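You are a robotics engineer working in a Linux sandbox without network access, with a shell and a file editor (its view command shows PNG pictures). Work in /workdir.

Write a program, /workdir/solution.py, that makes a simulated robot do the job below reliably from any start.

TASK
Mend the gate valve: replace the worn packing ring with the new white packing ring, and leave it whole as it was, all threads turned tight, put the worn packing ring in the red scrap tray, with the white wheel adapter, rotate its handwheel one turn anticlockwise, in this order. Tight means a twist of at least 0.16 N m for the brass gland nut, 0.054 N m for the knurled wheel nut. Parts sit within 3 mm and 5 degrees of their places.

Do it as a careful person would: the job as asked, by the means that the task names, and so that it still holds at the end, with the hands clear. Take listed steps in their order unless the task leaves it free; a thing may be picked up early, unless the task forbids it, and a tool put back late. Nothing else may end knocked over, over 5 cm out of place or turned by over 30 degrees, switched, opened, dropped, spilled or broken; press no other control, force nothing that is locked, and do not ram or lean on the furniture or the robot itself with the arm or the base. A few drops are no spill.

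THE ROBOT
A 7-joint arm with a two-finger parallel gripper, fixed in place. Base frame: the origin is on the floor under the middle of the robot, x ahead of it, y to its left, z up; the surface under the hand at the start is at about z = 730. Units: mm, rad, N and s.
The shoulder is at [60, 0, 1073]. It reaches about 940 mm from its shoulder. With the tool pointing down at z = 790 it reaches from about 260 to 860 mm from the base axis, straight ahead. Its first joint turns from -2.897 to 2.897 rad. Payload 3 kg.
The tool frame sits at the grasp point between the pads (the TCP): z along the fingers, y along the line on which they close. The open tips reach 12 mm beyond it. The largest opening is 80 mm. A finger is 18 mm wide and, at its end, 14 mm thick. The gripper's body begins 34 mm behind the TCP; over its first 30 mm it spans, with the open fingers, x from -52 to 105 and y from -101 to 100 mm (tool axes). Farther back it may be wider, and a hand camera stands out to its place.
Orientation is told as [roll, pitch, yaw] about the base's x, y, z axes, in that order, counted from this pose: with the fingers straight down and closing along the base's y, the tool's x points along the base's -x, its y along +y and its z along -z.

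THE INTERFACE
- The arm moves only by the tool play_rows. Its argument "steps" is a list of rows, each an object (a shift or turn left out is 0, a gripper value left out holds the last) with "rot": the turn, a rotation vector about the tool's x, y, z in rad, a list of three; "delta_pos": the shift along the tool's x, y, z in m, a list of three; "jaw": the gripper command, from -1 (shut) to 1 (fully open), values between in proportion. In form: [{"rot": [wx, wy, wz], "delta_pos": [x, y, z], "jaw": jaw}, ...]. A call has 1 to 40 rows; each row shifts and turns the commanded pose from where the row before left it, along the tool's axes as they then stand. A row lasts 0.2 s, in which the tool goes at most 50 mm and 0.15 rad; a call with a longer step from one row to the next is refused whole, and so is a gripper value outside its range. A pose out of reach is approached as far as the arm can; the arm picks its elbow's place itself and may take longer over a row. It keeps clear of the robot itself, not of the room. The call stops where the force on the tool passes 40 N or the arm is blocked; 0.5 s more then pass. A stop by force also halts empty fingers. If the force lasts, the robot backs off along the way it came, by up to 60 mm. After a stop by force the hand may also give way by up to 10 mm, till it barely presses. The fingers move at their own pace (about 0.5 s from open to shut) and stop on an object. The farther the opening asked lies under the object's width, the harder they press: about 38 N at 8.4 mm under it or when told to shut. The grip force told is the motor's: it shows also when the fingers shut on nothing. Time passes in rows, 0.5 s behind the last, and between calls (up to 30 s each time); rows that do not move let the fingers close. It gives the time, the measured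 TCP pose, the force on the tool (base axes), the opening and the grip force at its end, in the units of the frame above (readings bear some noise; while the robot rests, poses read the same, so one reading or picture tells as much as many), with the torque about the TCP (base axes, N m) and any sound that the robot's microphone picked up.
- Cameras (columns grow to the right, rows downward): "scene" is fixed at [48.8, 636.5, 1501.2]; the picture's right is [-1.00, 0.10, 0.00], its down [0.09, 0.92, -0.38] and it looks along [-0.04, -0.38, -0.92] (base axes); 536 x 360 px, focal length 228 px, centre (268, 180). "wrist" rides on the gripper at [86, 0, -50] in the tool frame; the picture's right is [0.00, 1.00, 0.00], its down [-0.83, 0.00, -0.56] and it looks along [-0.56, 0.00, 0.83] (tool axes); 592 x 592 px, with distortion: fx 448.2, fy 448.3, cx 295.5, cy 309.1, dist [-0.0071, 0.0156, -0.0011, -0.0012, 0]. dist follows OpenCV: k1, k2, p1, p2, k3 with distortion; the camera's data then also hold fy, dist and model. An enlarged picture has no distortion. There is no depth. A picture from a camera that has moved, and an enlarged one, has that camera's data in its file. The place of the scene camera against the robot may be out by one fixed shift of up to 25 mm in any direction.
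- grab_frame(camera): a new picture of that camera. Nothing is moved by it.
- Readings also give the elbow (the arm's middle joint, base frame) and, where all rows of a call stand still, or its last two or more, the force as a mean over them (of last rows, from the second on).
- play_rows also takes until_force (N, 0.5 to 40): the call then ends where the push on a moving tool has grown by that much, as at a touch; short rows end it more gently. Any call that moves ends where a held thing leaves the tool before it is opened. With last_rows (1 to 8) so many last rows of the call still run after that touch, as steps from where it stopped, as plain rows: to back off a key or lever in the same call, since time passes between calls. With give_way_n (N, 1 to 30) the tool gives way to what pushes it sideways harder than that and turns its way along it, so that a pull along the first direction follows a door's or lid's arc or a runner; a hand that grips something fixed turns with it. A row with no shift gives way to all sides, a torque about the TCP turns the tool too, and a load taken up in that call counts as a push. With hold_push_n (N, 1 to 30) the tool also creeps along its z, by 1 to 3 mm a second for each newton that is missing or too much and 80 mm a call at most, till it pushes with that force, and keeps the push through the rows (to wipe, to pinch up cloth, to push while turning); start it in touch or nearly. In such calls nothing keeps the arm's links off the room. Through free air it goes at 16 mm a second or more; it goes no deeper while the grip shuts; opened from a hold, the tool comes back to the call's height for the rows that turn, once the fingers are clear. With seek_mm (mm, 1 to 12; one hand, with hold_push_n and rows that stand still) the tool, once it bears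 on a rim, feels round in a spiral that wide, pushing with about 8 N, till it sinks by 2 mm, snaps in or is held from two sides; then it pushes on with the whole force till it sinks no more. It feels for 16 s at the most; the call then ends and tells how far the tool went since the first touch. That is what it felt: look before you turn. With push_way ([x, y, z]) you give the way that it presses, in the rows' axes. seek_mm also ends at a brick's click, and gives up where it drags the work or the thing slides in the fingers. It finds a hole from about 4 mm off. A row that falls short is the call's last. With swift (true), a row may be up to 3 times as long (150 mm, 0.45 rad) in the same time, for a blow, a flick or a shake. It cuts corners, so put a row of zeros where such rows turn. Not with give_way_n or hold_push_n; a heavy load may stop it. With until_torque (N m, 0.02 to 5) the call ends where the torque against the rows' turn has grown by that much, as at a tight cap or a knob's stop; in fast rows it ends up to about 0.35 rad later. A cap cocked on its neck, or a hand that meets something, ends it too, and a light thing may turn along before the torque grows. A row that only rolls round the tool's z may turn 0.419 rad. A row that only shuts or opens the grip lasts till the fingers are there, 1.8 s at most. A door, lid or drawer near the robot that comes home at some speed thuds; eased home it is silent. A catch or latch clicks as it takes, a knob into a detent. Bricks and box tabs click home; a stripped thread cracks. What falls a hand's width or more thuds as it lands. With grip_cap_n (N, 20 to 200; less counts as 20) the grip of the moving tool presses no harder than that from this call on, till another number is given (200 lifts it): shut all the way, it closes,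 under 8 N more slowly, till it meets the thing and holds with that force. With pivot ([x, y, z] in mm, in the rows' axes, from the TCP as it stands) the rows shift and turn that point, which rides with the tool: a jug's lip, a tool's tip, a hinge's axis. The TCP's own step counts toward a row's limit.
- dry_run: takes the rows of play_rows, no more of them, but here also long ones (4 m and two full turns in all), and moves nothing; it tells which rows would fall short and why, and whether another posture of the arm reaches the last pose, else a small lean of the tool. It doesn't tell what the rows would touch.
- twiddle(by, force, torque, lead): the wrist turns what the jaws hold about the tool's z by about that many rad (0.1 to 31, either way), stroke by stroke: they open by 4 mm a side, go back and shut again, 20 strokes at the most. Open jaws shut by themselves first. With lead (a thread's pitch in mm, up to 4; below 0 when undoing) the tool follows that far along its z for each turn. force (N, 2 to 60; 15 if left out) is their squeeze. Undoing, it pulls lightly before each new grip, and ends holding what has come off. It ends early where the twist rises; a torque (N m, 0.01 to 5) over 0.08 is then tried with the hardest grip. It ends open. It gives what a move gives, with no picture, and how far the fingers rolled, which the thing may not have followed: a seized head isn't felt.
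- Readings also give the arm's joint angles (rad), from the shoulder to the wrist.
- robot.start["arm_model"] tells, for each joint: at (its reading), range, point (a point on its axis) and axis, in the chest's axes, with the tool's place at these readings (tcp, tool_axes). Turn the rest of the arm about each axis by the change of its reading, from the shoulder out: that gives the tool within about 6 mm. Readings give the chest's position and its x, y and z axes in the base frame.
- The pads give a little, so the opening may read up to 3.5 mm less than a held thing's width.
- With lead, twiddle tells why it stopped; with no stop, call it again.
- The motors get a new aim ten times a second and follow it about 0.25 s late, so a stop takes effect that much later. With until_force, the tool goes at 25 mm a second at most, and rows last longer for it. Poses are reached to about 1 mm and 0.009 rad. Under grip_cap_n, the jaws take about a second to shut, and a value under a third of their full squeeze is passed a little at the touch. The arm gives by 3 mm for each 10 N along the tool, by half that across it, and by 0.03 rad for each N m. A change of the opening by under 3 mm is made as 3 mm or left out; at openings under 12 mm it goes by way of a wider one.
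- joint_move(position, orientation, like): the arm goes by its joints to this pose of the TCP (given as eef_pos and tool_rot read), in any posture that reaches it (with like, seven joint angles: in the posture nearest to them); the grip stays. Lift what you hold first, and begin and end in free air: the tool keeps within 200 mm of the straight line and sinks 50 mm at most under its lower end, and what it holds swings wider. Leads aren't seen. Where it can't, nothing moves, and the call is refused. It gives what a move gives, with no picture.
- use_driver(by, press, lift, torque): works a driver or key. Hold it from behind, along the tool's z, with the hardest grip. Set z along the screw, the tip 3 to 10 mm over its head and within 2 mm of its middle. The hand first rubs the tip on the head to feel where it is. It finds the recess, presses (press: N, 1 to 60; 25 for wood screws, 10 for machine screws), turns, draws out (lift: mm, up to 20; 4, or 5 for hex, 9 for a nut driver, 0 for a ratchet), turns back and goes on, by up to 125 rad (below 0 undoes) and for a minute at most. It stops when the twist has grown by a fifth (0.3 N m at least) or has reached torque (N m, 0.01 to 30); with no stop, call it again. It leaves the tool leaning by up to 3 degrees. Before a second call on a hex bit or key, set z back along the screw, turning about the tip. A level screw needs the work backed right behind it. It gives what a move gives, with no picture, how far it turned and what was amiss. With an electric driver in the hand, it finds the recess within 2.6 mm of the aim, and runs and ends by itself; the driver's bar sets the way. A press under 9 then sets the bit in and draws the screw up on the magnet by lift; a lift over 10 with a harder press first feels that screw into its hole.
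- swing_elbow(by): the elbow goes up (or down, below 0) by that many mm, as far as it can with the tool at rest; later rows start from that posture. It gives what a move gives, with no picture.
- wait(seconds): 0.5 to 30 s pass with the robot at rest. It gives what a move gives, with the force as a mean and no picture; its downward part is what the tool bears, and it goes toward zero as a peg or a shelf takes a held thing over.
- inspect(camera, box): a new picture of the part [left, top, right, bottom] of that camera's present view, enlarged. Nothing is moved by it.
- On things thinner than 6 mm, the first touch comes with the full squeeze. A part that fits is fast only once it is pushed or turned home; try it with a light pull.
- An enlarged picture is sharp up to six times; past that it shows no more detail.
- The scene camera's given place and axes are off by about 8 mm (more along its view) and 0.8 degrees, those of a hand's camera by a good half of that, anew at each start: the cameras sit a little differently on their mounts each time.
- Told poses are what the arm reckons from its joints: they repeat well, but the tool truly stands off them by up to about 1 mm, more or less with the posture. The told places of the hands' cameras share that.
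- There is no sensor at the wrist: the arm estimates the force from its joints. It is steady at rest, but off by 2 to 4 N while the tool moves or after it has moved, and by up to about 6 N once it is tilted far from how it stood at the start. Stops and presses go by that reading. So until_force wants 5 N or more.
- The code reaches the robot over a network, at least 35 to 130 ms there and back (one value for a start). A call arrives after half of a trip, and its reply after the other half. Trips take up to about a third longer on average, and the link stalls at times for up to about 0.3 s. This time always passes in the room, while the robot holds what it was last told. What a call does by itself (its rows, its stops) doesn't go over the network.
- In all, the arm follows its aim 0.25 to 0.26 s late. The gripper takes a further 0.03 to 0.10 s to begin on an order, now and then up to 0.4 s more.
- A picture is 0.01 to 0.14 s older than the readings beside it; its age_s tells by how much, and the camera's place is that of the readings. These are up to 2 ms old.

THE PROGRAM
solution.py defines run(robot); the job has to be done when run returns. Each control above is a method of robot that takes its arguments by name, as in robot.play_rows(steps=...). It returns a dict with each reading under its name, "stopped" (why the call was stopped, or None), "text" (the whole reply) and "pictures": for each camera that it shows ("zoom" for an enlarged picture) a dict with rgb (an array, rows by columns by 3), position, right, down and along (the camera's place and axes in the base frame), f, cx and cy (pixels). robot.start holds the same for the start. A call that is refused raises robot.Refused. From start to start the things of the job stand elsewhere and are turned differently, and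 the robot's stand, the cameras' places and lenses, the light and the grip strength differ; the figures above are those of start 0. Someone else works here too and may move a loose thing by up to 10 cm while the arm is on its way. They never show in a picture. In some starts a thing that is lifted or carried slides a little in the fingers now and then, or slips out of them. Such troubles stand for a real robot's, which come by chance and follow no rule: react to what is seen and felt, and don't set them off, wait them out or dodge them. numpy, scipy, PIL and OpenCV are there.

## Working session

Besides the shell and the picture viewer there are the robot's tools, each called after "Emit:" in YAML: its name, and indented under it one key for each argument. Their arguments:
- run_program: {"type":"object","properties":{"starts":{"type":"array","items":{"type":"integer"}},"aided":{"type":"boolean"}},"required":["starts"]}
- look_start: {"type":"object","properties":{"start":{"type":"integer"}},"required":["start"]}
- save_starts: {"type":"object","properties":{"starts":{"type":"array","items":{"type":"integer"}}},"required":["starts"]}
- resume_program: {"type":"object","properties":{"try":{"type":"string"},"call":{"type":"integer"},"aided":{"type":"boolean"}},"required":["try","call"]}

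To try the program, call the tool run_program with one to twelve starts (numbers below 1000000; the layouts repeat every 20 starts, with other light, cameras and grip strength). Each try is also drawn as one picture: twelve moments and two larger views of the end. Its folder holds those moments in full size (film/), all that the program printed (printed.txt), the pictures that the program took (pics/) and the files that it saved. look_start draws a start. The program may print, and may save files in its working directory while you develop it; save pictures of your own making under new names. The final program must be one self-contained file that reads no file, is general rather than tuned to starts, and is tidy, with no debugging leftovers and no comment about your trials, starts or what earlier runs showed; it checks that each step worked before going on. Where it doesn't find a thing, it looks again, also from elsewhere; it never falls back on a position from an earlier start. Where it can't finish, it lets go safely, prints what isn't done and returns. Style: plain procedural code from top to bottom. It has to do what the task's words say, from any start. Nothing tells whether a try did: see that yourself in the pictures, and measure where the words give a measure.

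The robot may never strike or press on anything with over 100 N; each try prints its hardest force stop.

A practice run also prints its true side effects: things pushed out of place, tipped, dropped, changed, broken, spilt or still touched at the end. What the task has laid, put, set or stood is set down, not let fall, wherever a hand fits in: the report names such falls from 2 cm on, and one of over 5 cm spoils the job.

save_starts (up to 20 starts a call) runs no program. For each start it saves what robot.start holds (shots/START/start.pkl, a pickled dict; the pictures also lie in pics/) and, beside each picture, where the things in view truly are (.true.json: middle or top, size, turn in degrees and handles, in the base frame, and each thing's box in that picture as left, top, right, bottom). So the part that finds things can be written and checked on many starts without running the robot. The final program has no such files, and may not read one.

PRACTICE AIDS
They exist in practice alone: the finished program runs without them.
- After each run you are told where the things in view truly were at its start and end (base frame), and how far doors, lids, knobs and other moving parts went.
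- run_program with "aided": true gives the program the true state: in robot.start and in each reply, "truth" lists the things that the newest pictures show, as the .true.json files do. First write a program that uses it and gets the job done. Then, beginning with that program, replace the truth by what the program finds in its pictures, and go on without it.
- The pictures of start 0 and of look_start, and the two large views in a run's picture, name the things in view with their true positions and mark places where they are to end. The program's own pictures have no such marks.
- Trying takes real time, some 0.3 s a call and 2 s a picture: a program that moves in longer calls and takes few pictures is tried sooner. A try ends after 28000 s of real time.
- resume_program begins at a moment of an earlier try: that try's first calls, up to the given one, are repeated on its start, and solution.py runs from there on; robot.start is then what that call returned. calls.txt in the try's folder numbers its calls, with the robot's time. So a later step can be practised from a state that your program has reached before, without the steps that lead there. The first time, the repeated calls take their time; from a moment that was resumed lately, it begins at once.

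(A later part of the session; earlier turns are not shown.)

```bash
cd /workdir && cat src/30_arm.py src/40_look.py
```

```text
# ---------------------------------------------------------------- the arm

def hand(yaw, lean=0.0):
    """Tool axes with the fingers down; a lean raises the camera's side."""
    return Rotation.from_euler("yz", [lean, yaw]).as_matrix() @ FINGERS_DOWN


def bearing(job, at):
    return np.arctan2(at[1] - job.shoulder[1], at[0] - job.shoulder[0])


def wrist_turn(job, at, yaw):
    middle = np.mean(WRIST_RANGE)
    return wrap(yaw - bearing(job, at) - middle) + middle


def within_range(job, at, yaw):
    return WRIST_RANGE[0] < wrist_turn(job, at, yaw) < WRIST_RANGE[1]


def yaws_for(job, at, thing, best=0.0):
    """The yaws at which the hand can take a thing there, first those that turn the wrist nearest to best."""
    if thing.symmetry:
        yaws = heading(thing.axes) + thing.symmetry * np.arange(round(TAU / thing.symmetry))
    else:
        yaws = bearing(job, at) + np.arange(24) * TAU / 24
    yaws = [yaw for yaw in yaws if within_range(job, at, yaw)]
    return sorted(yaws, key=lambda yaw: abs(wrist_turn(job, at, yaw) - best))


def over(job, at, height):
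    return np.array([at[0], at[1], job.bench + height])


def within_reach(job, at):
    out = np.r_[at[:2] - job.shoulder[:2], 0]
    return at + out * (np.clip(np.linalg.norm(out), 330, 730) / np.linalg.norm(out) - 1)


def reaches(job, at, axes):
    out = (at - job.shoulder) @ axes
    return np.hypot(np.hypot(*out[:2]) - WRIST[0], out[2] - WRIST[1]) < ARM_LENGTH


def stretch(job, at, axes):
    """The least outward tilt of the hand with which the arm reaches a pose."""
    for angle in np.arange(0, 0.61, 0.1):
        turn = Rotation.from_rotvec(-angle * spin(bearing(job, at))[:, 1]).as_matrix()
        if reaches(job, at, turn @ axes):
            break
    return turn


def note(job, reading, own_motion=False):
    job.reading = reading
    job.at = np.array(reading["eef_pos"], float)
    job.axes = Rotation.from_euler("xyz", reading["tool_rot"]).as_matrix() @ FINGERS_DOWN
    if own_motion or reading["stopped"]:
        job.aim, job.aim_axes = job.at, job.axes
    return reading["stopped"]


def step_between(at, axes, to, to_axes):
    return {"delta_pos": ((to - at) @ axes / 1000).tolist(),
            "rot": Rotation.from_matrix(axes.T @ to_axes).as_rotvec().tolist()}


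def follow(job, poses, **options):
    """Goes through the poses, one to a row. Returns why it stopped short, or None."""
    poses = [(job.aim, job.aim_axes), *poses]
    rows = [step_between(*a, *b) for a, b in zip(poses, poses[1:])]
    job.aim, job.aim_axes = poses[-1]
    for first in range(0, len(rows), 40):
        stop = note(job, job.robot.play_rows(steps=rows[first:first + 40], **options))
        if stop:
            break
    check_hold(job)
    return stop


def path_to(job, to, axes, pace):
    """A straight path, or an arc if it leads far round the robot; the wrist turns as its range allows."""
    at, start = job.aim, job.aim_axes
    round_by = bearing(job, to) - bearing(job, at)
    arc = round_by if abs(round_by) > 0.9 else 0.0
    first, last = at - job.shoulder, spin(-arc) @ (to - job.shoulder)
    length = np.linalg.norm(last - first) + abs(arc) * apart([at, to], job.shoulder).max()
    swing = wrap(heading(axes) - heading(start))
    if abs(swing) > 0.05:
        joint = job.reading["joint angles"][6]
        now = wrap(heading(start) - bearing(job, at) + joint) - joint
        swing = wrist_turn(job, to, heading(axes)) - now + round_by
    rest = Rotation.from_matrix((spin(swing) @ start).T @ axes).as_rotvec()
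    count = int(max(length / pace, (abs(swing) + np.linalg.norm(rest)) / 0.14)) + 1
    return [(job.shoulder + spin(k * arc) @ (first + k * (last - first)),
             spin(k * swing) @ start @ Rotation.from_rotvec(k * rest).as_matrix())
            for k in np.arange(1, count + 1) / count]


def go(job, to, axes=None, pace=40):
    """Moves through free air; pace is in mm for each row."""
    stop = follow(job, path_to(job, to, job.aim_axes if axes is None else axes, pace))
    if stop or np.linalg.norm(job.at - to) > 6:
        job.aim, job.aim_axes = job.at, job.axes
        raise Mishap(f"the arm fell short of its aim ({stop or 'out of reach'})")


def feel_down(job, z, pace, force=8):
    """Lowers the hand to a height; tells whether it touched something before."""
    to = np.r_[job.aim[:2], z]
    return z < job.aim[2] and bool(follow(job, path_to(job, to, job.aim_axes, pace), until_force=force))


def swing(job, angle, climb=0.0, pace=0.12):
    """Turns the hand about the stem; pace is in rad for each row."""
    centre, at, axes = np.r_[job.valve[:2], 0], job.aim, job.aim_axes
    count = int(abs(angle) / pace) + 1
    stop = follow(job, [(centre + spin(k * angle) @ (at - centre) + k * climb * UP, spin(k * angle) @ axes)
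                        for k in np.arange(1, count + 1) / count])
    if stop:
        raise Mishap(f"the arm was stopped: {stop}")


def travel_height(job):
    """The height over the bench at which the hand and its load pass over the valve."""
    hanging = job.held.height + job.held.hold - FINGER_TIP if job.held else 0
    return TRAVEL + max(0, hanging - 15) + 35 * job.adapter.mounted


def rise(job):
    """Goes straight up to the height for travel, gently at first."""
    top = job.bench + travel_height(job)
    for z, pace in ((min(top, job.aim[2] + 20), 6), (top, 25)):
        if job.aim[2] < z - 1:
            go(job, np.r_[job.aim[:2], z], pace=pace)


def gates(job, far):
    """The way of a load from the valve to a place: square to the pipe, then clear of the base plate."""
    along, across, _ = (far - job.valve) @ job.plate.axes
    side = np.copysign(GATE + job.held.radius, across)
    way = [(0, side, 0)]
    if abs(across) < abs(side) and abs(along) > 100:
        way.append((np.clip(along, -230, 230), side, 0))
    return job.valve + np.array(way) @ job.plate.axes.T


def travel(job, to, axes):
    """Goes up, across and down, so as to pass over the valve."""
    if apart(job.aim, to) > 15:
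        rise(job)
        stops = [(to, axes)]
        if job.held and apart(job.aim, job.valve) < 40 < apart(to, job.valve):
            stops = [(gate, job.aim_axes) for gate in gates(job, to)] + stops
        elif job.held and apart(to, job.valve) < 40 < apart(job.aim, job.valve):
            stops = [(gate, axes) for gate in gates(job, job.aim)[::-1]] + stops
        for at, turned in stops:
            go(job, over(job, at, max(travel_height(job), to[2] - job.bench)), turned, pace=30 if job.held else 45)
    if np.linalg.norm(to - job.aim) > 0.01 or not np.allclose(axes, job.aim_axes):
        go(job, to, axes, pace=25)
    raise_elbow(job)


def hover(job, at, yaw, higher=0):
    at = over(job, at, travel_height(job) + higher)
    travel(job, at, stretch(job, at, hand(yaw)) @ hand(yaw))


def raise_elbow(job):
    """Long turns of the wrist make the elbow wander sideways; this brings it back."""
    if abs((job.reading["elbow"] - job.shoulder) @ spin(bearing(job, job.at))[:, 1]) > 70:
        note(job, job.robot.swing_elbow(by=300))
        check_hold(job)


def settle(job):
    """Takes out what is left between the aim and the measured pose."""
    for _ in range(4):
        row = step_between(job.at, job.axes, job.aim, job.aim_axes)
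        shift, turn = np.linalg.norm(row["delta_pos"]) * 1000, np.linalg.norm(row["rot"])
        if shift < 0.3 and turn < 0.008:
            return
        if shift > 8 or turn > 0.08:
            job.aim, job.aim_axes = job.at, job.axes
            raise Mishap("the arm does not reach its aim")
        if turn < 0.008:
            del row["rot"]
        stop = note(job, job.robot.play_rows(steps=[row]))
        check_hold(job)
        if stop:
            raise Mishap(f"the arm was stopped: {stop}")


def work_jaws(job, jaw, **options):
    """A stop by force halts the fingers; they are then told again."""
    for _ in range(3):
        if not note(job, job.robot.play_rows(steps=[{"jaw": jaw}], **options)):
            return


def open_to(job, width):
    job.held = None
    if abs(job.reading["width"] - width) > 3:
        work_jaws(job, min(1.0, width / 40 - 1))


def grip(job, thing):
    work_jaws(job, -1.0, grip_cap_n=thing.squeeze)
    if not -3.5 < job.reading["width"] - thing.width < 4.5:
        open_to(job, thing.width + 20)
        raise Mishap(f"the grip on the {thing.name} missed")
    job.held = thing
    remember_hold(job)


def remember_hold(job):
    job.hold = (job.held.at - job.at) @ job.axes, job.axes.T @ job.held.axes


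def check_hold(job):
    """Keeps track of the held thing, and notices when it has left the fingers."""
    thing = job.held
    if thing is None:
        return
    thing.at, thing.axes = job.at + job.axes @ job.hold[0], job.axes @ job.hold[1]
    if job.reading["stopped"]:
        note(job, job.robot.wait(seconds=0.8))
    if job.reading["width"] < thing.width - 5:
        job.held = None
        thing.at, thing.axes = over(job, thing.at, thing.height), spin(heading(thing.axes))
        thing.mounted = apart(thing.at, job.valve) < 10
        raise Mishap(f"the {thing.name} slipped out of the fingers")


# ---------------------------------------------------------------- looking

def picture_axes(picture):
    return Rotation.from_matrix(np.c_[picture["right"], picture["down"], picture["along"]]).as_matrix()


def camera(job, told_axes, picture):
    """The camera's pose, corrected for how it sits on its mount."""
    return dict(at=job.at + told_axes @ job.mount[:3], told_axes=told_axes,
                axes=told_axes @ Rotation.from_rotvec(job.mount[3:]).as_matrix(),
                f=picture["f"], centre=np.array([picture["cx"], picture["cy"]]), white=job.white)


def look(job, points=None):
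    """A view from the wrist camera, enlarged round the points if there are any."""
    if points is None:
        picture = job.robot.grab_frame(camera="wrist")["pictures"]["wrist"]
    else:
        pixels = project(camera(job, job.axes @ job.lens_axes, job.lens), points)
        frame = np.array(job.lens["rgb"].shape[1::-1])
        side = int(np.clip(np.ptp(pixels, axis=0).max(), frame.min() / 6, frame.min()))
        left, top = np.clip((pixels.min(0) + pixels.max(0) - side) / 2, 0, frame - side).astype(int).tolist()
        picture = job.robot.inspect(camera="wrist", box=[left, top, left + side, top + side])["pictures"]["zoom"]
    rgb = np.ascontiguousarray(picture["rgb"])
    if picture.get("dist") is not None:
        ideal = np.array([[picture["f"], 0, picture["cx"]], [0, picture["f"], picture["cy"]], [0, 0, 1]])
        real = ideal.copy()
        real[1, 1] = picture["fy"]
        maps = cv2.initUndistortRectifyMap(real, np.array(picture["dist"], float), None, ideal,
                                           rgb.shape[1::-1], cv2.CV_32FC1)
        rgb = cv2.remap(rgb, *maps, cv2.INTER_CUBIC, borderMode=cv2.BORDER_REPLICATE)
    return dict(camera(job, picture_axes(picture), picture), rgb=rgb, shown=np.ones(rgb.shape[:2], np.uint8))


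def sight(job, thing, at, axes, shift, lean=0.0, turn=0.1):
    """Looks for a thing near a pose; if it is there, notes its pose and returns the view."""
    side, up = thing.radius + shift[0] + 1, shift[2] + 1
    view = look(job, at + box((-side, -side, -thing.height - up), (side, side, up)))
    if thing.mounted and at[2] < job.bench + STEM_TIP:
        girth = circle(2.4 if thing is job.wheel else 4.2, 0, 24)[:, :3]
        hide(view, np.vstack([at + girth, over(job, at, STEM_TIP) + 0.7 * girth]))
    span = [*shift, lean, lean, turn if thing.symmetry else 0]
    found, turned, thing.score = match(view, thing.outline, at, span, axes, thing.grain)
    if thing.score < SURE:
        return None
    if thing is job.wheel:
        twins = turned @ spin(np.array([[0], [TAU / 6], [-TAU / 6]]))
        field = edge_field(view, thing.grain * view["f"] / np.linalg.norm(found - view["at"]))
        turned = twins[agreement(view, field, thing.outline, np.tile(found, (3, 1)), twins).argmax()]
    thing.at, thing.axes = found, turned
    return view


def sight_on_bench(job, thing, at, axes, shift, turn=0.1):
    view = sight(job, thing, at, axes, shift, turn=turn)
    share = 0.05 if thing.radius > 20 else 0.02
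    if view and abs(thing.at[2] - job.bench - thing.height) < share * np.linalg.norm(thing.at - view["at"]):
        thing.at = on_plane(view, project(view, thing.at), job.bench + thing.height)
    return view


def sight_on_stem(job, thing):
    """Tells whether a part is on the stem, in its place or higher, and notes its pose."""
    seat = over(job, job.valve, thing.seat)
    spare = (STEM_TIP + thing.height - thing.seat) / 2
    for turn in (0.0, 1.2, -1.2):
        hover(job, job.valve, bearing(job, job.valve) + turn)
        axes, doubt = spin(heading(thing.axes)), 0.55 * thing.symmetry
        view = (sight(job, thing, seat + UP * thing.rest / 2, axes, (1.5, 1.5, 3 + thing.rest / 2), turn=doubt)
                or sight(job, thing, seat + UP * spare, axes, (2.5, 2.5, spare), 0.25, doubt))
        if view:
            ray = thing.at - view["at"]
            thing.at = view["at"] + ray * ((seat - view["at"])[:2] @ ray[:2]) / (ray[:2] @ ray[:2])
            return True
    return False


def sight_in_hand(job):
    """Tells whether the held thing is seen, and notes how it sits in the fingers."""
    thing = job.held
    view = (sight(job, thing, thing.at, thing.axes, (3, 3, 5), 0.12, 0.06)
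            or sight(job, thing, thing.at, thing.axes, (8, 8, 8), 0.6, 0.3))
    remember_hold(job)
    return view is not None


def loose_things(job):
    things = (job.nut, job.wheel, job.gland, job.collar, job.worn, job.new, job.adapter, job.tray)
    return [t for t in things if t.at is not None and not t.mounted and t is not job.held]


def pick_out(job, thing, view, centre, reach, colour):
    """Finds a thing in a wide view and confirms it in an enlarged one."""
    others = [t for t in loose_things(job) if t.name not in (thing.name, job.tray.name)]
    others.append(SimpleNamespace(at=job.valve, radius=20))
    last = thing.at
    for at, axes in proposals(view, thing, centre, reach, colour, others):
        if sight_on_bench(job, thing, at, axes, (14, 14, 12), turn=0.25):
            if thing.score > SURE + 0.06 and all(apart(thing.at, other.at) > other.radius for other in others):
                return True
    thing.at = last
    return False


def how_it_lies(job, thing, seen):
    """Of a thing and its fallen forms, the one that best fits a close view of where one of them was seen."""
    forms = (thing, *thing.fallen)
    floor, axes = seen.at - UP * seen.height, seen.axes
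    hover(job, floor, bearing(job, floor))
    for form in forms:
        turn = 0.2 if form.symmetry == seen.symmetry else form.symmetry / 2
        sight_on_bench(job, form, floor + UP * form.height, axes, (6, 6, 5), turn)
    best = max(forms, key=lambda form: form.score)
    return best if best.score > SURE + 0.1 else None


def spot(job, thing):
    """Looks for a thing round its last known place, then over the whole bench; returns it as it lies."""
    last = thing.at
    open_to(job, 80)
    places = [job.valve + job.plate.axes @ [along, across, 0]
              for along, across in product(range(-400, 401, 200), (-90, 120))]
    places.sort(key=lambda place: apart(place, last))
    for centre, turn in [(last, 0.0), (last, 1.5), *product(places, [0.0]), *product(places, [1.5])]:
        yaw = bearing(job, centre) + turn
        station = within_reach(job, over(job, centre - 45 * spin(yaw)[:, 0], OVERVIEW - 15))
        reach = 105 + thing.radius
        travel(job, station, hand(yaw))
        view = look(job, over(job, centre, thing.height) + box((-reach, -reach, 0), (reach, reach, 0)))
        for form in (thing, *thing.fallen):
            travel(job, station, hand(yaw))
            if pick_out(job, form, view, over(job, centre, form.height + 6), reach + 30, form.colour):
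                found = how_it_lies(job, thing, form) if thing.fallen else thing
                if found:
                    thing.at, thing.mounted = found.at, False
                    return found
    thing.at = last
    raise Mishap(f"the {thing.name} is nowhere to be seen")


# ---------------------------------------------------------------- getting to know the place

def find_valve(job):
    """Sweeps the bench for the red handwheel with its nut on top."""
    start = bearing(job, job.at)
    for radius, swing in product((400, 560), (0, 0.55, -0.55, 1.1, -1.1, 1.65, -1.65)):
        yaw = np.clip(start + swing, -1.9, 1.9)
        travel(job, over(job, job.shoulder + radius * spin(yaw)[:, 0], OVERVIEW + 20), hand(yaw))
        view = look(job)
        centre = over(job, job.at + 80 * spin(yaw)[:, 0], job.crown.seat)
        for at, axes in proposals(view, job.crown, centre, 220, "red", []):
            if sight(job, job.crown, at, axes, (18, 18, 16), turn=0.3):
                job.valve = job.crown.at
                travel(job, over(job, job.valve, 240), hand(bearing(job, job.valve)))
                if sight(job, job.nut, over(job, job.valve, job.nut.seat), np.eye(3), (14, 14, 10)):
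                    return
    raise Mishap("the valve is nowhere to be seen")


def solve_mount(job, sightings, told_mount):
    """Fits the camera's mount and the place of the nut to all sightings of the nut."""
    def errors(x):
        rows = []
        for at, told_axes, seen in sightings:
            axes = told_axes @ Rotation.from_rotvec(x[3:6] / 100).as_matrix()
            q = (x[6:9] - at - told_axes @ x[:3]) @ axes
            rows.append([*(q[:2] * seen[2] / q[2] - seen[:2]), 0.2 * (q[2] - seen[2] * (1 + x[9] / 100))])
        return np.array(rows)

    def with_priors(x):
        return np.r_[errors(x).ravel(), (x[:3] - told_mount[:3]) / 35, x[3:6] / 8,
                     (x[8] - BENCH - job.nut.seat) / 6, x[9] / 3]

    guess = np.r_[job.mount[:3], job.mount[3:] * 100, job.nut.at, 0]
    x = least_squares(with_priors, guess, loss="soft_l1", f_scale=0.3).x
    job.mount, job.nut.at = np.r_[x[:3], x[3:6] / 100], x[6:9]
    return np.median(np.linalg.norm(errors(x), axis=1))


def calibrate(job):
    """Views the wheel nut from all sides: that gives the stem's axis and the camera's mount."""
    sightings, told_mount, error = [], job.mount.copy(), np.inf
    stations = [(0, 100, 0, 0), (1.5, 30, 0, 0), (3.0, 100, 35, 0), (3.0, 28, 0, 0), (1.5, 60, -30, 0),
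                (0, 50, 0, 0.35), (0, 45, 25, -0.3), (-1.5, 28, 0, 0), (-1.5, 120, -40, 0), (0, 28, 0, 0)]
    for turn, height, aside, lean in stations:
        yaw = bearing(job, job.nut.at) + turn
        go(job, job.nut.at + spin(yaw) @ [0, aside, height], hand(yaw, lean))
        guess, doubt = job.nut.at, 14 if len(sightings) < 3 else 5
        view = sight(job, job.nut, guess, np.eye(3), (doubt, doubt, 0.7 * doubt))
        if view:
            sightings.append((job.at, view["told_axes"], (job.nut.at - view["at"]) @ view["axes"]))
            error = solve_mount(job, sightings, told_mount)
    if len(sightings) < 7 or error > 0.45:
        job.mount = told_mount
        raise Mishap("the views of the valve do not agree")
    job.valve, job.bench = job.nut.at, job.nut.at[2] - job.nut.seat
    for part in (job.nut, job.wheel, job.gland, job.collar, job.worn):
        part.at, part.mounted = over(job, job.valve, part.seat), True


def find_plate(job):
    """The base plate gives the run of the pipe and the camera's idea of white."""
    plate = job.plate
    travel(job, over(job, job.valve, OVERVIEW), hand(bearing(job, job.valve)))
    view = look(job)
    plate.at = over(job, job.valve, plate.height)
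    across = spin(bearing(job, job.valve) - TAU / 4)
    _, plate.axes, score = match(view, plate.outline, plate.at, [0, 0, 0, 0, 0, TAU / 4], across, plate.grain)
    if score < 0.3:
        raise Mishap("the base plate is not seen")
    patches = plate.at + np.array(list(product(range(-150, 151, 6), (-36, -30, 30, 36), [0]))) @ plate.axes.T
    patches = patches[sample(view, view["rgb"].max(2), patches) > 0]
    job.white = np.array([np.median(sample(view, tint, patches)) for tint in np.moveaxis(tints(view), 2, 0)])


def survey(job):
    """Finds the loose things and maps the bare bench and what else stands on it."""
    open_to(job, 80)
    wanted = [(job.adapter, "pale", 60), (job.tray, "red", 26), (job.new, "blue", 22)]
    wanted = [entry for entry in wanted if not entry[0].mounted]
    stations = [(0, -70, 0), (260, -70, 0), (-260, -70, 0), (480, -40, 0), (-450, -40, 0),
                (150, 120, 3.0), (-150, 120, 3.0), (0, 60, 1.5), (0, 60, -1.5)]
    views = []
    for along, across, turn in stations:
        if len(views) >= 3 and not wanted:
            break
        at = within_reach(job, over(job, job.valve + job.plate.axes @ [along, across, 0], OVERVIEW))
        yaw = bearing(job, at) + turn if turn else heading(job.plate.axes) + TAU / 4
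        travel(job, at, hand(yaw))
        view = look(job)
        for side in (1, -1):
            hide(view, job.at + box((-14, 35 * side, PALM - 30), (14, 80 * side, 15)) @ job.axes.T)
        views.append(view)
        middle = at + 100 * spin(yaw)[:, 0]
        wanted = [(thing, colour, top) for thing, colour, top in wanted
                  if not pick_out(job, thing, view, over(job, middle, top), 240, colour)]
    for thing, _, _ in wanted:
        if thing.at is None:
            raise Mishap(f"the {thing.name} is nowhere to be seen")
    map_bench(job, views)


def map_bench(job, views):
    """Marks how far each place is from anything but wood, and lists the unknown obstacles."""
    cells = lattice(over(job, job.valve, 0), 640, 5)
    wood, other = np.zeros((2, len(cells)), bool)
    for view in views:
        for points in [*(bulk(job, thing, 10) for thing in loose_things(job)), *fixtures(job, 10)]:
            hide(view, np.vstack([points, points * [1, 1, 0] + UP * job.bench]))
        bare = coloured(view, "wood")
        wood |= sample(view, view["shown"] & bare, cells) > 0
        other |= sample(view, view["shown"] & ~bare, cells) > 0
    side = round(len(cells) ** 0.5)
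    wood = cv2.medianBlur(wood.reshape(side, side).astype(np.uint8), 3)
    other = cv2.morphologyEx(other.reshape(side, side) & (1 - wood), cv2.MORPH_OPEN, np.ones((3, 3)))
    rim = cells[(other > cv2.erode(other, np.ones((3, 3)))).ravel()]
    towards = rim[:, None] + np.linspace(0, 1, 60)[:, None] * (job.shoulder - rim[:, None])
    column, row = np.moveaxis(np.clip(np.round((towards - cells[0])[..., :2] / 5), 0, side - 1).astype(int), 2, 0)
    on_bench = wood[row, column].sum(1) > 3
    job.strangers = rim[on_bench] + UP * 300
    job.cells, job.elbow_room = cells, 5 * cv2.distanceTransform(wood, cv2.DIST_L2, 5).ravel()


# ---------------------------------------------------------------- room for the hand

def bulk(job, thing, margin=0.0):
    """Points round the top of a loose thing."""
    if thing is job.tray:
        edge = polygon(rectangle(110 + 2 * margin, 90 + 2 * margin), 0, 12)
    elif thing is job.new and thing.at[2] > job.bench + 15:
        edge = circle(thing.radius + 4 * margin, 0, 24)
    else:
        edge = circle(thing.radius + margin, 0, 24)
    return thing.at + edge[:, :3] @ spin(heading(thing.axes)).T


def fixtures(job, margin=0.0):
    """Points round the tops of the base plate, the pipe and the valve."""
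    edges = [polygon(rectangle(410 + 2 * margin, 90 + 2 * margin), 12, 40),
             polygon(rectangle(410 + 2 * margin, 32 + 2 * margin), 54, 40),
             polygon(rectangle(80 + 2 * margin, 44 + 2 * margin), 82, 8),
             circle(30 + margin, 146, 24)]
    return [over(job, job.valve, 0) + edge[:, :3] @ job.plate.axes.T for edge in edges]


def obstacles(job, but):
    return np.vstack([job.strangers, *fixtures(job),
                      *(bulk(job, thing) for thing in loose_things(job) if thing.name != but.name)])


def clearance(points, at, axes, opening):
    """The least gap between the hand and the columns under the points; a gap below the hand counts threefold."""
    tip, root = opening / 2 + 15, opening / 2 + 19
    members = [((-9, -tip, -8), (9, tip, FINGER_TIP)), ((-11, -root, PALM), (11, root, -8)),
               ((-52, -101, -64), (40, 101, PALM)), ((40, -28, -64), (106, 28, PALM)),
               ((-60, -60, -230), (60, 60, -64))]
    points = points[apart(points, at) < 150 + 130 * np.hypot(*axes[2, :2])] - at
    gap = 100
    for low, high in members:
        heights = box(low, high) @ axes[2]
        levels = np.c_[np.full((5, 2), np.inf), np.linspace(heights.min(), heights.max(), 5)]
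        local = np.minimum(points, levels[:, None]) @ axes
        outside = np.maximum(low - local, local - high)
        gaps = np.linalg.norm(np.maximum(outside, 0) * [1, 1, 3], axis=2) + np.minimum(outside.max(2), 0)
        gap = gaps.min(initial=gap)
    return gap


def best_grip(job, thing, places, floor, points, leans):
    """The place, axes and opening of the hand that leave it room, with the first of the leans if they can."""
    options = []
    for place, lean, spare in product(places, leans, (20, 10)):
        for yaw in yaws_for(job, place, thing):
            axes = stretch(job, place, hand(yaw, lean)) @ hand(yaw, lean)
            tips = box((-9, 0, FINGER_TIP), (9, 0, FINGER_TIP)) @ axes[2]
            at = np.r_[place[:2], max(place[2], floor + 1.3 - tips.min())]
            room = clearance(points, at, axes, thing.width + spare)
            off = np.arcsin(axes[2, 0]) - leans[0]
            awkward = 150 * abs(axes[2, 1]) + 40 * abs(off) + 260 * max(0, -off - 0.01) + (20 - spare)
            awkward += 200 * sum(abs(wrap(yaw - other)) < 0.3 for other in thing.shunned)
            merit = min(room, 18) - 100 * np.clip(3 - room, 0, 6) - awkward
            options.append((round(merit, 1), at, axes, thing.width + spare))
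    return max(options, key=lambda option: option[0])[1:]


def parking_place(job, thing, lean):
    """A near patch of bare bench with a free way to it and room for the hand, and a yaw for the hand."""
    points = obstacles(job, thing)
    radius = apart(job.cells, job.shoulder)
    good = (job.elbow_room > thing.radius + 32) & (radius > 360) & (radius < 720)
    places = job.cells[good][::3]
    across = job.plate.axes[:, 1]
    gate = job.valve + np.outer(np.copysign(GATE + thing.radius, (places - job.valve) @ across), across)
    cost = apart(places, gate)
    ways = gate + np.linspace(0, 1, 30)[:, None, None] * (places - gate)
    for other in loose_things(job):
        cost += 150 * (apart(ways, other.at).min(0) < other.radius + thing.radius + 5)
        cost[apart(places, other.at) < other.radius + thing.radius + 48] = np.inf
    places = places[np.argsort(cost)[:np.isfinite(cost).sum()]]
    for room, turns in ((25, (0, 0.5, -0.5)), (15, (0, 0.4, -0.4, 0.8, -0.8, 1.3, -1.3, 2.0, 2.8))):
        for place, turn in product(places[:1500], turns):
            axes = hand(bearing(job, place) + turn, lean)
            at = place + UP * (thing.height + thing.hold)
            if reaches(job, at, axes) and clearance(points, at, axes, thing.width + 20) > room:
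                return place, heading(axes)
    raise Mishap(f"there is no room to set the {thing.name} down")
```

```bash
cd /workdir && cat src/50_job.py
```

```text
# ---------------------------------------------------------------- handling

def close_in(job, to, thing):
    """Lowers the open hand over a thing to the place for gripping it."""
    settle(job)
    if feel_down(job, to[2], pace=4):
        if job.at[2] > to[2] + 2:
            raise Mishap(f"the hand met something on its way to the {thing.name}")
        go(job, job.at + UP * 2.0)
    settle(job)


def fetch(job, thing):
    """Picks a thing up from the bench, looking again just before the grip."""
    leans = (-0.55, -0.3, 0) if thing.tip else (0, 0.3, -0.3, -0.55)
    shifts = (0, 10, -10, 20, -20) if thing is job.adapter else (0,)
    for _ in range(4):
        places = [thing.at + thing.axes @ [shift, 0, thing.hold] for shift in shifts]
        at, axes, opening = best_grip(job, thing, places, thing.at[2] - thing.height, obstacles(job, thing), leans)
        offset, turn = (at - thing.at) @ thing.axes, thing.axes.T @ axes
        hover(job, at, heading(axes))
        open_to(job, opening)
        if sight_on_bench(job, thing, thing.at, thing.axes, (8, 8, 4), turn=0.3):
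            first = thing.at
            at = first + thing.axes @ offset
            travel(job, over(job, at, max(first[2] - job.bench + 22, 42)), thing.axes @ turn)
            if sight_on_bench(job, thing, first, thing.axes, (3, 3, 3)):
                at += (thing.at - first) * [0.5, 0.5, 1]
                go(job, np.r_[at[:2], job.aim[2]], thing.axes @ turn)
                thing.shunned += (heading(axes),)
                close_in(job, at, thing)
                grip(job, thing)
                thing.shunned = ()
                thing.home = thing.home or (over(job, thing.at, 0), heading(thing.axes))
                return rise(job)
        search(job, thing)
    raise Mishap(f"the {thing.name} does not stay where it is seen")


def present(job, top, yaw):
    """Holds the thing upright with the middle of its top at a place; tells whether it is seen to be so."""
    thing = job.held
    for looked in range(4):
        if looked and not sight_in_hand(job):
            break
        axes = thing.axes if tilt(thing.axes) > 0.035 else spin(heading(thing.axes))
        if looked and thing not in (job.wheel, job.adapter):
            yaw = heading(thing.axes)
        elif looked:
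            yaw += TAU / 6 * round(wrap(heading(thing.axes) - yaw) / (TAU / 6))
        turn = spin(yaw) @ axes.T
        turn = stretch(job, top + turn @ (job.at - thing.at), turn @ job.aim_axes) @ turn
        to = top + turn @ (job.at - thing.at)
        small = np.linalg.norm(to - job.at) < 1.5 and Rotation.from_matrix(turn).magnitude() < 0.04
        travel(job, to, turn @ job.aim_axes)
        settle(job)
        if looked and small:
            return True
    return False


def set_down(job, place, yaw, opening):
    """Stands the held thing on the surface at place, by touch, and lets go."""
    thing = job.held
    present(job, place + UP * (thing.height + 32), yaw)
    standing = job.aim[2] - 32
    if feel_down(job, standing + 6 + thing.radius * tilt(thing.axes), pace=5):
        raise Mishap(f"the hand met something while setting the {thing.name} down")
    feel_down(job, standing - 2.5, pace=0.7, force=6)
    open_to(job, opening)
    thing.at, thing.axes = np.r_[thing.at[:2], place[2] + thing.height], spin(heading(thing.axes))
    thing.mounted = False
    rise(job)


def find_room(job, lean):
    """Takes the held thing to a patch of bench that is seen to be bare, with room for a hand at this lean."""
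    thing = job.held
    for _ in range(TRIES):
        place, yaw = parking_place(job, thing, lean)
        travel(job, over(job, place, TRAVEL + 40), hand(yaw, max(0, np.arcsin(job.aim_axes[2, 0]))))
        view = look(job)
        rim = bulk(job, thing, 4)
        hide(view, np.vstack([rim, rim - UP * thing.height]))
        patch = job.cells[apart(job.cells, place) < thing.radius + 26]
        taken = patch[sample(view, view["shown"] & ~coloured(view, "wood"), patch) > 0]
        if len(taken) < 3:
            return place
        job.elbow_room[apart(job.cells, taken.mean(0)) < 70] = 0
    raise Mishap(f"there is no room to set the {thing.name} down")


def park(job):
    thing = job.held
    place = find_room(job, np.arcsin(job.aim_axes[:, 0] @ thing.axes[:, 2]))
    set_down(job, place, heading(thing.axes), thing.width + 16)


def tip_over(job, form):
    """Takes a fallen part with the hand leaning one way, and lets go of it with the hand leaning the other way."""
    fetch(job, form)
    place = find_room(job, form.tip)
    yaw = heading(job.aim_axes)
    go(job, job.aim, hand(yaw, form.tip))
    go(job, over(job, place, 60), pace=25)
    feel_down(job, job.bench + 19 + 65 * (form.tip - 0.95), pace=3, force=6)
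    open_to(job, form.width + 16)
    rise(job)
    go(job, job.aim, hand(yaw))
    return yaw


def search(job, thing):
    """Finds a thing that is not where it was thought to be, and stands it up if it has fallen over."""
    for _ in range(TRIES):
        form = spot(job, thing)
        if form is thing:
            return
        try:
            yaw = tip_over(job, form)
        finally:
            thing.at = form.at
        if form is not thing.fallen[0]:
            thing.fallen[0].shunned = (yaw + np.pi,)
    raise Mishap(f"the {thing.name} does not stand up")


def reach_for(job, part, wrist=0.0):
    """Puts the open fingers round a part on the stem."""
    lean = part.lean if part.at[2] < job.bench + part.seat + 4 else 0.0
    hold = 8.3 if lean else part.hold
    at = np.r_[job.valve[:2], part.at[2] + hold]
    yaw = yaws_for(job, at, part, wrist)[0]
    open_to(job, part.width + 20)
    travel(job, over(job, at, max(STEM_TIP + 25, at[2] - job.bench + 15)), hand(yaw, lean))
    go(job, at + UP * 15, pace=10)
    close_in(job, at, part)


def unscrew(job, nut):
    """Undoes a nut by half turns till it follows a light pull, and keeps hold of it."""
    reach_for(job, nut, wrist=-0.8)
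    for _ in range(10):
        grip(job, nut)
        swing(job, np.pi, climb=nut.lead / 2, pace=0.35)
        level = job.at[2]
        go(job, job.aim + UP * 3.5)
        if job.at[2] > level + 2.2:
            return
        go(job, job.aim - UP * 3.5)
        open_to(job, nut.width + 13)
        swing(job, -np.pi, pace=0.4)
        settle(job)
    raise Mishap(f"the {nut.name} has not come off its thread")


def lift_off(job, part):
    """Takes a part that has been sighted on the stem."""
    if part.lead:
        unscrew(job, part)
    else:
        reach_for(job, part)
        grip(job, part)
    free = STEM_TIP + 6 + part.height + job.at[2] - part.at[2]
    go(job, over(job, job.aim, max(free, job.aim[2] - job.bench + 20)), pace=4)
    part.mounted = False
    sight_in_hand(job)


def pick_up(job, thing):
    """Takes a thing from the stem or from the bench, wherever it is."""
    if thing.mounted and sight_on_stem(job, thing):
        return lift_off(job, thing)
    if thing.mounted:
        search(job, thing)
    fetch(job, thing)


def press(job, force, **options):
    """Pushes along the fingers with a steady force and eases off again; returns what is heard."""
    note(job, job.robot.play_rows(steps=[{}] * 8, hold_push_n=force, **options), own_motion=True)
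    heard = job.reading.get("heard") or ""
    check_hold(job)
    if "passed its limit" not in (job.reading["stopped"] or ""):
        job.aim = job.at + job.axes[:, 2] * GIVE * force
        follow(job, [(job.at, job.aim_axes)])
    return heard


def thread_on(job, yaw):
    """Lowers the held part along the stem as far as it is to go, feeling for the way where it catches."""
    part = job.held
    clear = max(STEM_TIP, job.nut.seat * job.nut.mounted) + 4 + part.height
    for _ in range(3):
        if not present(job, over(job, job.valve, clear), yaw):
            raise Mishap(f"the {part.name} is not seen to sit still in the fingers")
        above = job.aim[2]
        goal = max(above - clear + part.seat + part.rest, job.bench + STEM_TIP + PALM + 3.5)
        if not feel_down(job, goal + 4, pace=2):
            feel_down(job, goal - 1.5 * (part.rest > 0), pace=0.8, force=7)
        for _ in range(3):
            if job.at[2] > goal + 3:
                press(job, 7, seek_mm=2.5)
        if job.at[2] < goal + 3:
            if part is not job.wheel or any("snap" in press(job, force) for force in (25, 30)):
                return
        go(job, np.r_[job.aim[:2], above], pace=4)
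    raise Mishap(f"the {part.name} does not go onto the stem")


def tighten(job, part):
    for _ in range(4):
        reach_for(job, part)
        reading = job.robot.twiddle(by=21.0, force=part.pinch, lead=part.lead, torque=part.torque)
        stop = note(job, reading, own_motion=True) or ""
        open_to(job, part.width + 20)
        rise(job)
        if not sight_on_stem(job, part):
            raise Mishap(f"the {part.name} is no longer seen on the stem")
        if "torque asked for" in stop:
            return
    raise Mishap(f"the {part.name} does not get tight")


def height_error(job, part):
    return part.at[2] - job.bench - part.seat


# ---------------------------------------------------------------- the steps of the job

def get_bearings(job):
    open_to(job, 80)
    find_valve(job)
    calibrate(job)
    if not sight_on_stem(job, job.crown):
        raise Mishap("the handwheel is not seen")
    job.shut = heading(job.crown.axes)
    find_plate(job)
    survey(job)


def take_off(job, part):
    if not (part.mounted and sight_on_stem(job, part)):
        return search(job, part)
    seen = heading(part.axes)
    lift_off(job, part)
    if part is job.wheel:
        job.square = seen + TAU / 6 * round(wrap(heading(part.axes) - seen) / (TAU / 6))
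    park(job)


def put_on(job, part):
    if not (part.mounted and sight_on_stem(job, part)) or height_error(job, part) > part.rest + 1.5:
        pick_up(job, part)
        yaw = bearing(job, job.valve) - heading(job.aim_axes) + heading(part.axes)
        if part is job.wheel:
            fits = within_range(job, job.valve, job.square - heading(part.axes) + heading(job.aim_axes))
            yaw = job.square if fits else job.square + np.pi
        thread_on(job, yaw)
        open_to(job, part.width + 16)
        part.mounted = True
        rise(job)
        if not sight_on_stem(job, part) or height_error(job, part) > part.rest + 1.5:
            raise Mishap(f"the {part.name} does not sit in its place")
    if part.lead:
        tighten(job, part)
        if height_error(job, part) > 1.2:
            lift_off(job, part)
            raise Mishap(f"the {part.name} jammed before it was home")


def sight_tray(job):
    tray = job.tray
    hover(job, within_reach(job, tray.at), bearing(job, tray.at), higher=60)
    return sight_on_bench(job, tray, tray.at, tray.axes, (12, 12, 4), turn=0.2)


def scrap(job, ring):
    tray = job.tray
    if not sight_tray(job):
        search(job, tray)
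    fetch(job, ring)
    if not sight_tray(job):
        raise Mishap("the scrap tray is no longer where it was")
    floor = over(job, tray.at, 4)
    places = [floor + tray.axes @ [x, y, ring.height + ring.hold] for x, y in product((0, 18, -18), (0, 12, -12))]
    at, axes, _ = best_grip(job, ring, places, floor[2], obstacles(job, tray), leans=(0,))
    yaw = heading(axes) - heading(job.aim_axes) + heading(ring.axes)
    set_down(job, np.r_[at[:2], floor[2]], yaw, ring.width + 10)
    if not (sight(job, ring, ring.at, ring.axes, (8, 8, 3)) and sight_tray(job)
            and (abs((ring.at - tray.at) @ tray.axes)[:2] < (46, 36)).all()):
        raise Mishap("the worn packing ring is not seen in the scrap tray")


def stroke(job, angle):
    """Drives the handwheel round with the seated adapter, and keeps count of its turn."""
    before = heading(job.axes)
    try:
        swing(job, angle)
    finally:
        went = wrap(heading(job.axes) - before - angle / 2) + angle / 2
        job.turned += went


def take_again(job, angle):
    """Lets go of the seated adapter and takes it again with the hand turned by angle."""
    adapter, z = job.held, job.aim[2]
    open_to(job, adapter.width + 20)
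    adapter.mounted = True
    rise(job)
    swing(job, angle)
    close_in(job, np.r_[job.aim[:2], z], adapter)
    grip(job, adapter)
    adapter.mounted = False


def turn_missing(job):
    """What is left of the one turn, going by the count and by how the wheel's lobes are seen to stand."""
    if not sight_on_stem(job, job.crown):
        raise Mishap("the handwheel is not seen")
    job.turned += wrap(heading(job.crown.axes) - job.shut - job.turned, TAU / 6)
    return TAU - job.turned


def put_back(job, thing):
    place, yaw = thing.home
    if not within_range(job, place, yaw - heading(thing.axes) + heading(job.aim_axes)):
        yaw += thing.symmetry
    set_down(job, place, yaw, thing.width + 20)
    if not sight_on_bench(job, thing, thing.at, thing.axes, (8, 8, 4), turn=0.3):
        raise Mishap(f"the {thing.name} is not seen where it was put")


def turn_wheel(job, adapter):
    if adapter.home and (adapter.mounted or apart(adapter.at, adapter.home[0]) > 15):
        pick_up(job, adapter)
        put_back(job, adapter)
    missing = turn_missing(job)
    if abs(missing) < TURN_TOLERANCE:
        return
    way = np.sign(missing)
    pick_up(job, adapter)
    yaw = bearing(job, job.valve) + np.mean(WRIST_RANGE) - way * 1.6 - heading(job.aim_axes) + heading(adapter.axes)
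    thread_on(job, yaw + wrap(heading(job.crown.axes) - yaw, TAU / 6))
    swing(job, way * PLAY)
    while abs(TAU - job.turned) > 2:
        stroke(job, way * min(abs(TAU - job.turned), np.pi))
        take_again(job, -way * np.pi)
    stroke(job, TAU - job.turned)
    swing(job, -way * PLAY)
    go(job, job.aim + UP * 32, pace=4)
    put_back(job, adapter)
    if abs(turn_missing(job)) > TURN_TOLERANCE:
        raise Mishap("the handwheel has not gone round by just one turn")


def recover(job):
    """Brings the hand up, empty; what it held is set down, at the last wherever it is."""
    for attempt in range(4):
        try:
            if job.held and attempt == 3:
                feel_down(job, job.bench, pace=4, force=6)
            if job.held is None or attempt == 3:
                open_to(job, min(80, job.reading["width"] + 12))
            rise(job)
            if job.held is job.adapter and attempt == 0:
                put_back(job, job.adapter)
            elif job.held:
                park(job)
            return
        except (Mishap, job.robot.Refused) as mishap:
            print(f"While recovering: {mishap}.")


def begin(robot):
    job = SimpleNamespace(robot=robot, held=None, valve=None, bench=BENCH, white=np.array([0.07, 0.08]),
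                          turned=0.0, **describe_things())
    note(job, robot.start, own_motion=True)
    job.shoulder = np.add(robot.start["chest position"], robot.start["arm_model"]["point"][0])
    job.lens = robot.start["pictures"]["wrist"]
    told_axes = picture_axes(job.lens)
    job.lens_axes = job.axes.T @ told_axes
    job.mount = np.r_[(job.lens["position"] - job.at) @ told_axes, 0, 0, 0]
    return job


def plan(job):
    steps = [("find the valve and the things", get_bearings)]
    steps += [(f"take the {part.name} off", take_off, part)
              for part in (job.nut, job.wheel, job.gland, job.collar, job.worn)]
    steps += [(f"put the {part.name} on", put_on, part)
              for part in (job.new, job.collar, job.gland, job.wheel, job.nut)]
    steps += [("put the worn packing ring in the scrap tray", scrap, job.worn),
              ("turn the handwheel", turn_wheel, job.adapter)]
    return steps


def carry_out(job, name, step, *things):
    for _ in range(TRIES):
        try:
            step(job, *things)
            return True
        except (Mishap, job.robot.Refused) as mishap:
            print(f"Trouble with '{name}': {mishap}.")
            recover(job)
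    return False


def run(robot):
    job = begin(robot)
    steps = plan(job)
    while steps and carry_out(job, *steps[0]):
        steps.pop(0)
    if steps:
        print("Not done: " + "; ".join(step[0] for step in steps) + ".")
    else:
        print("The job is done.")
```

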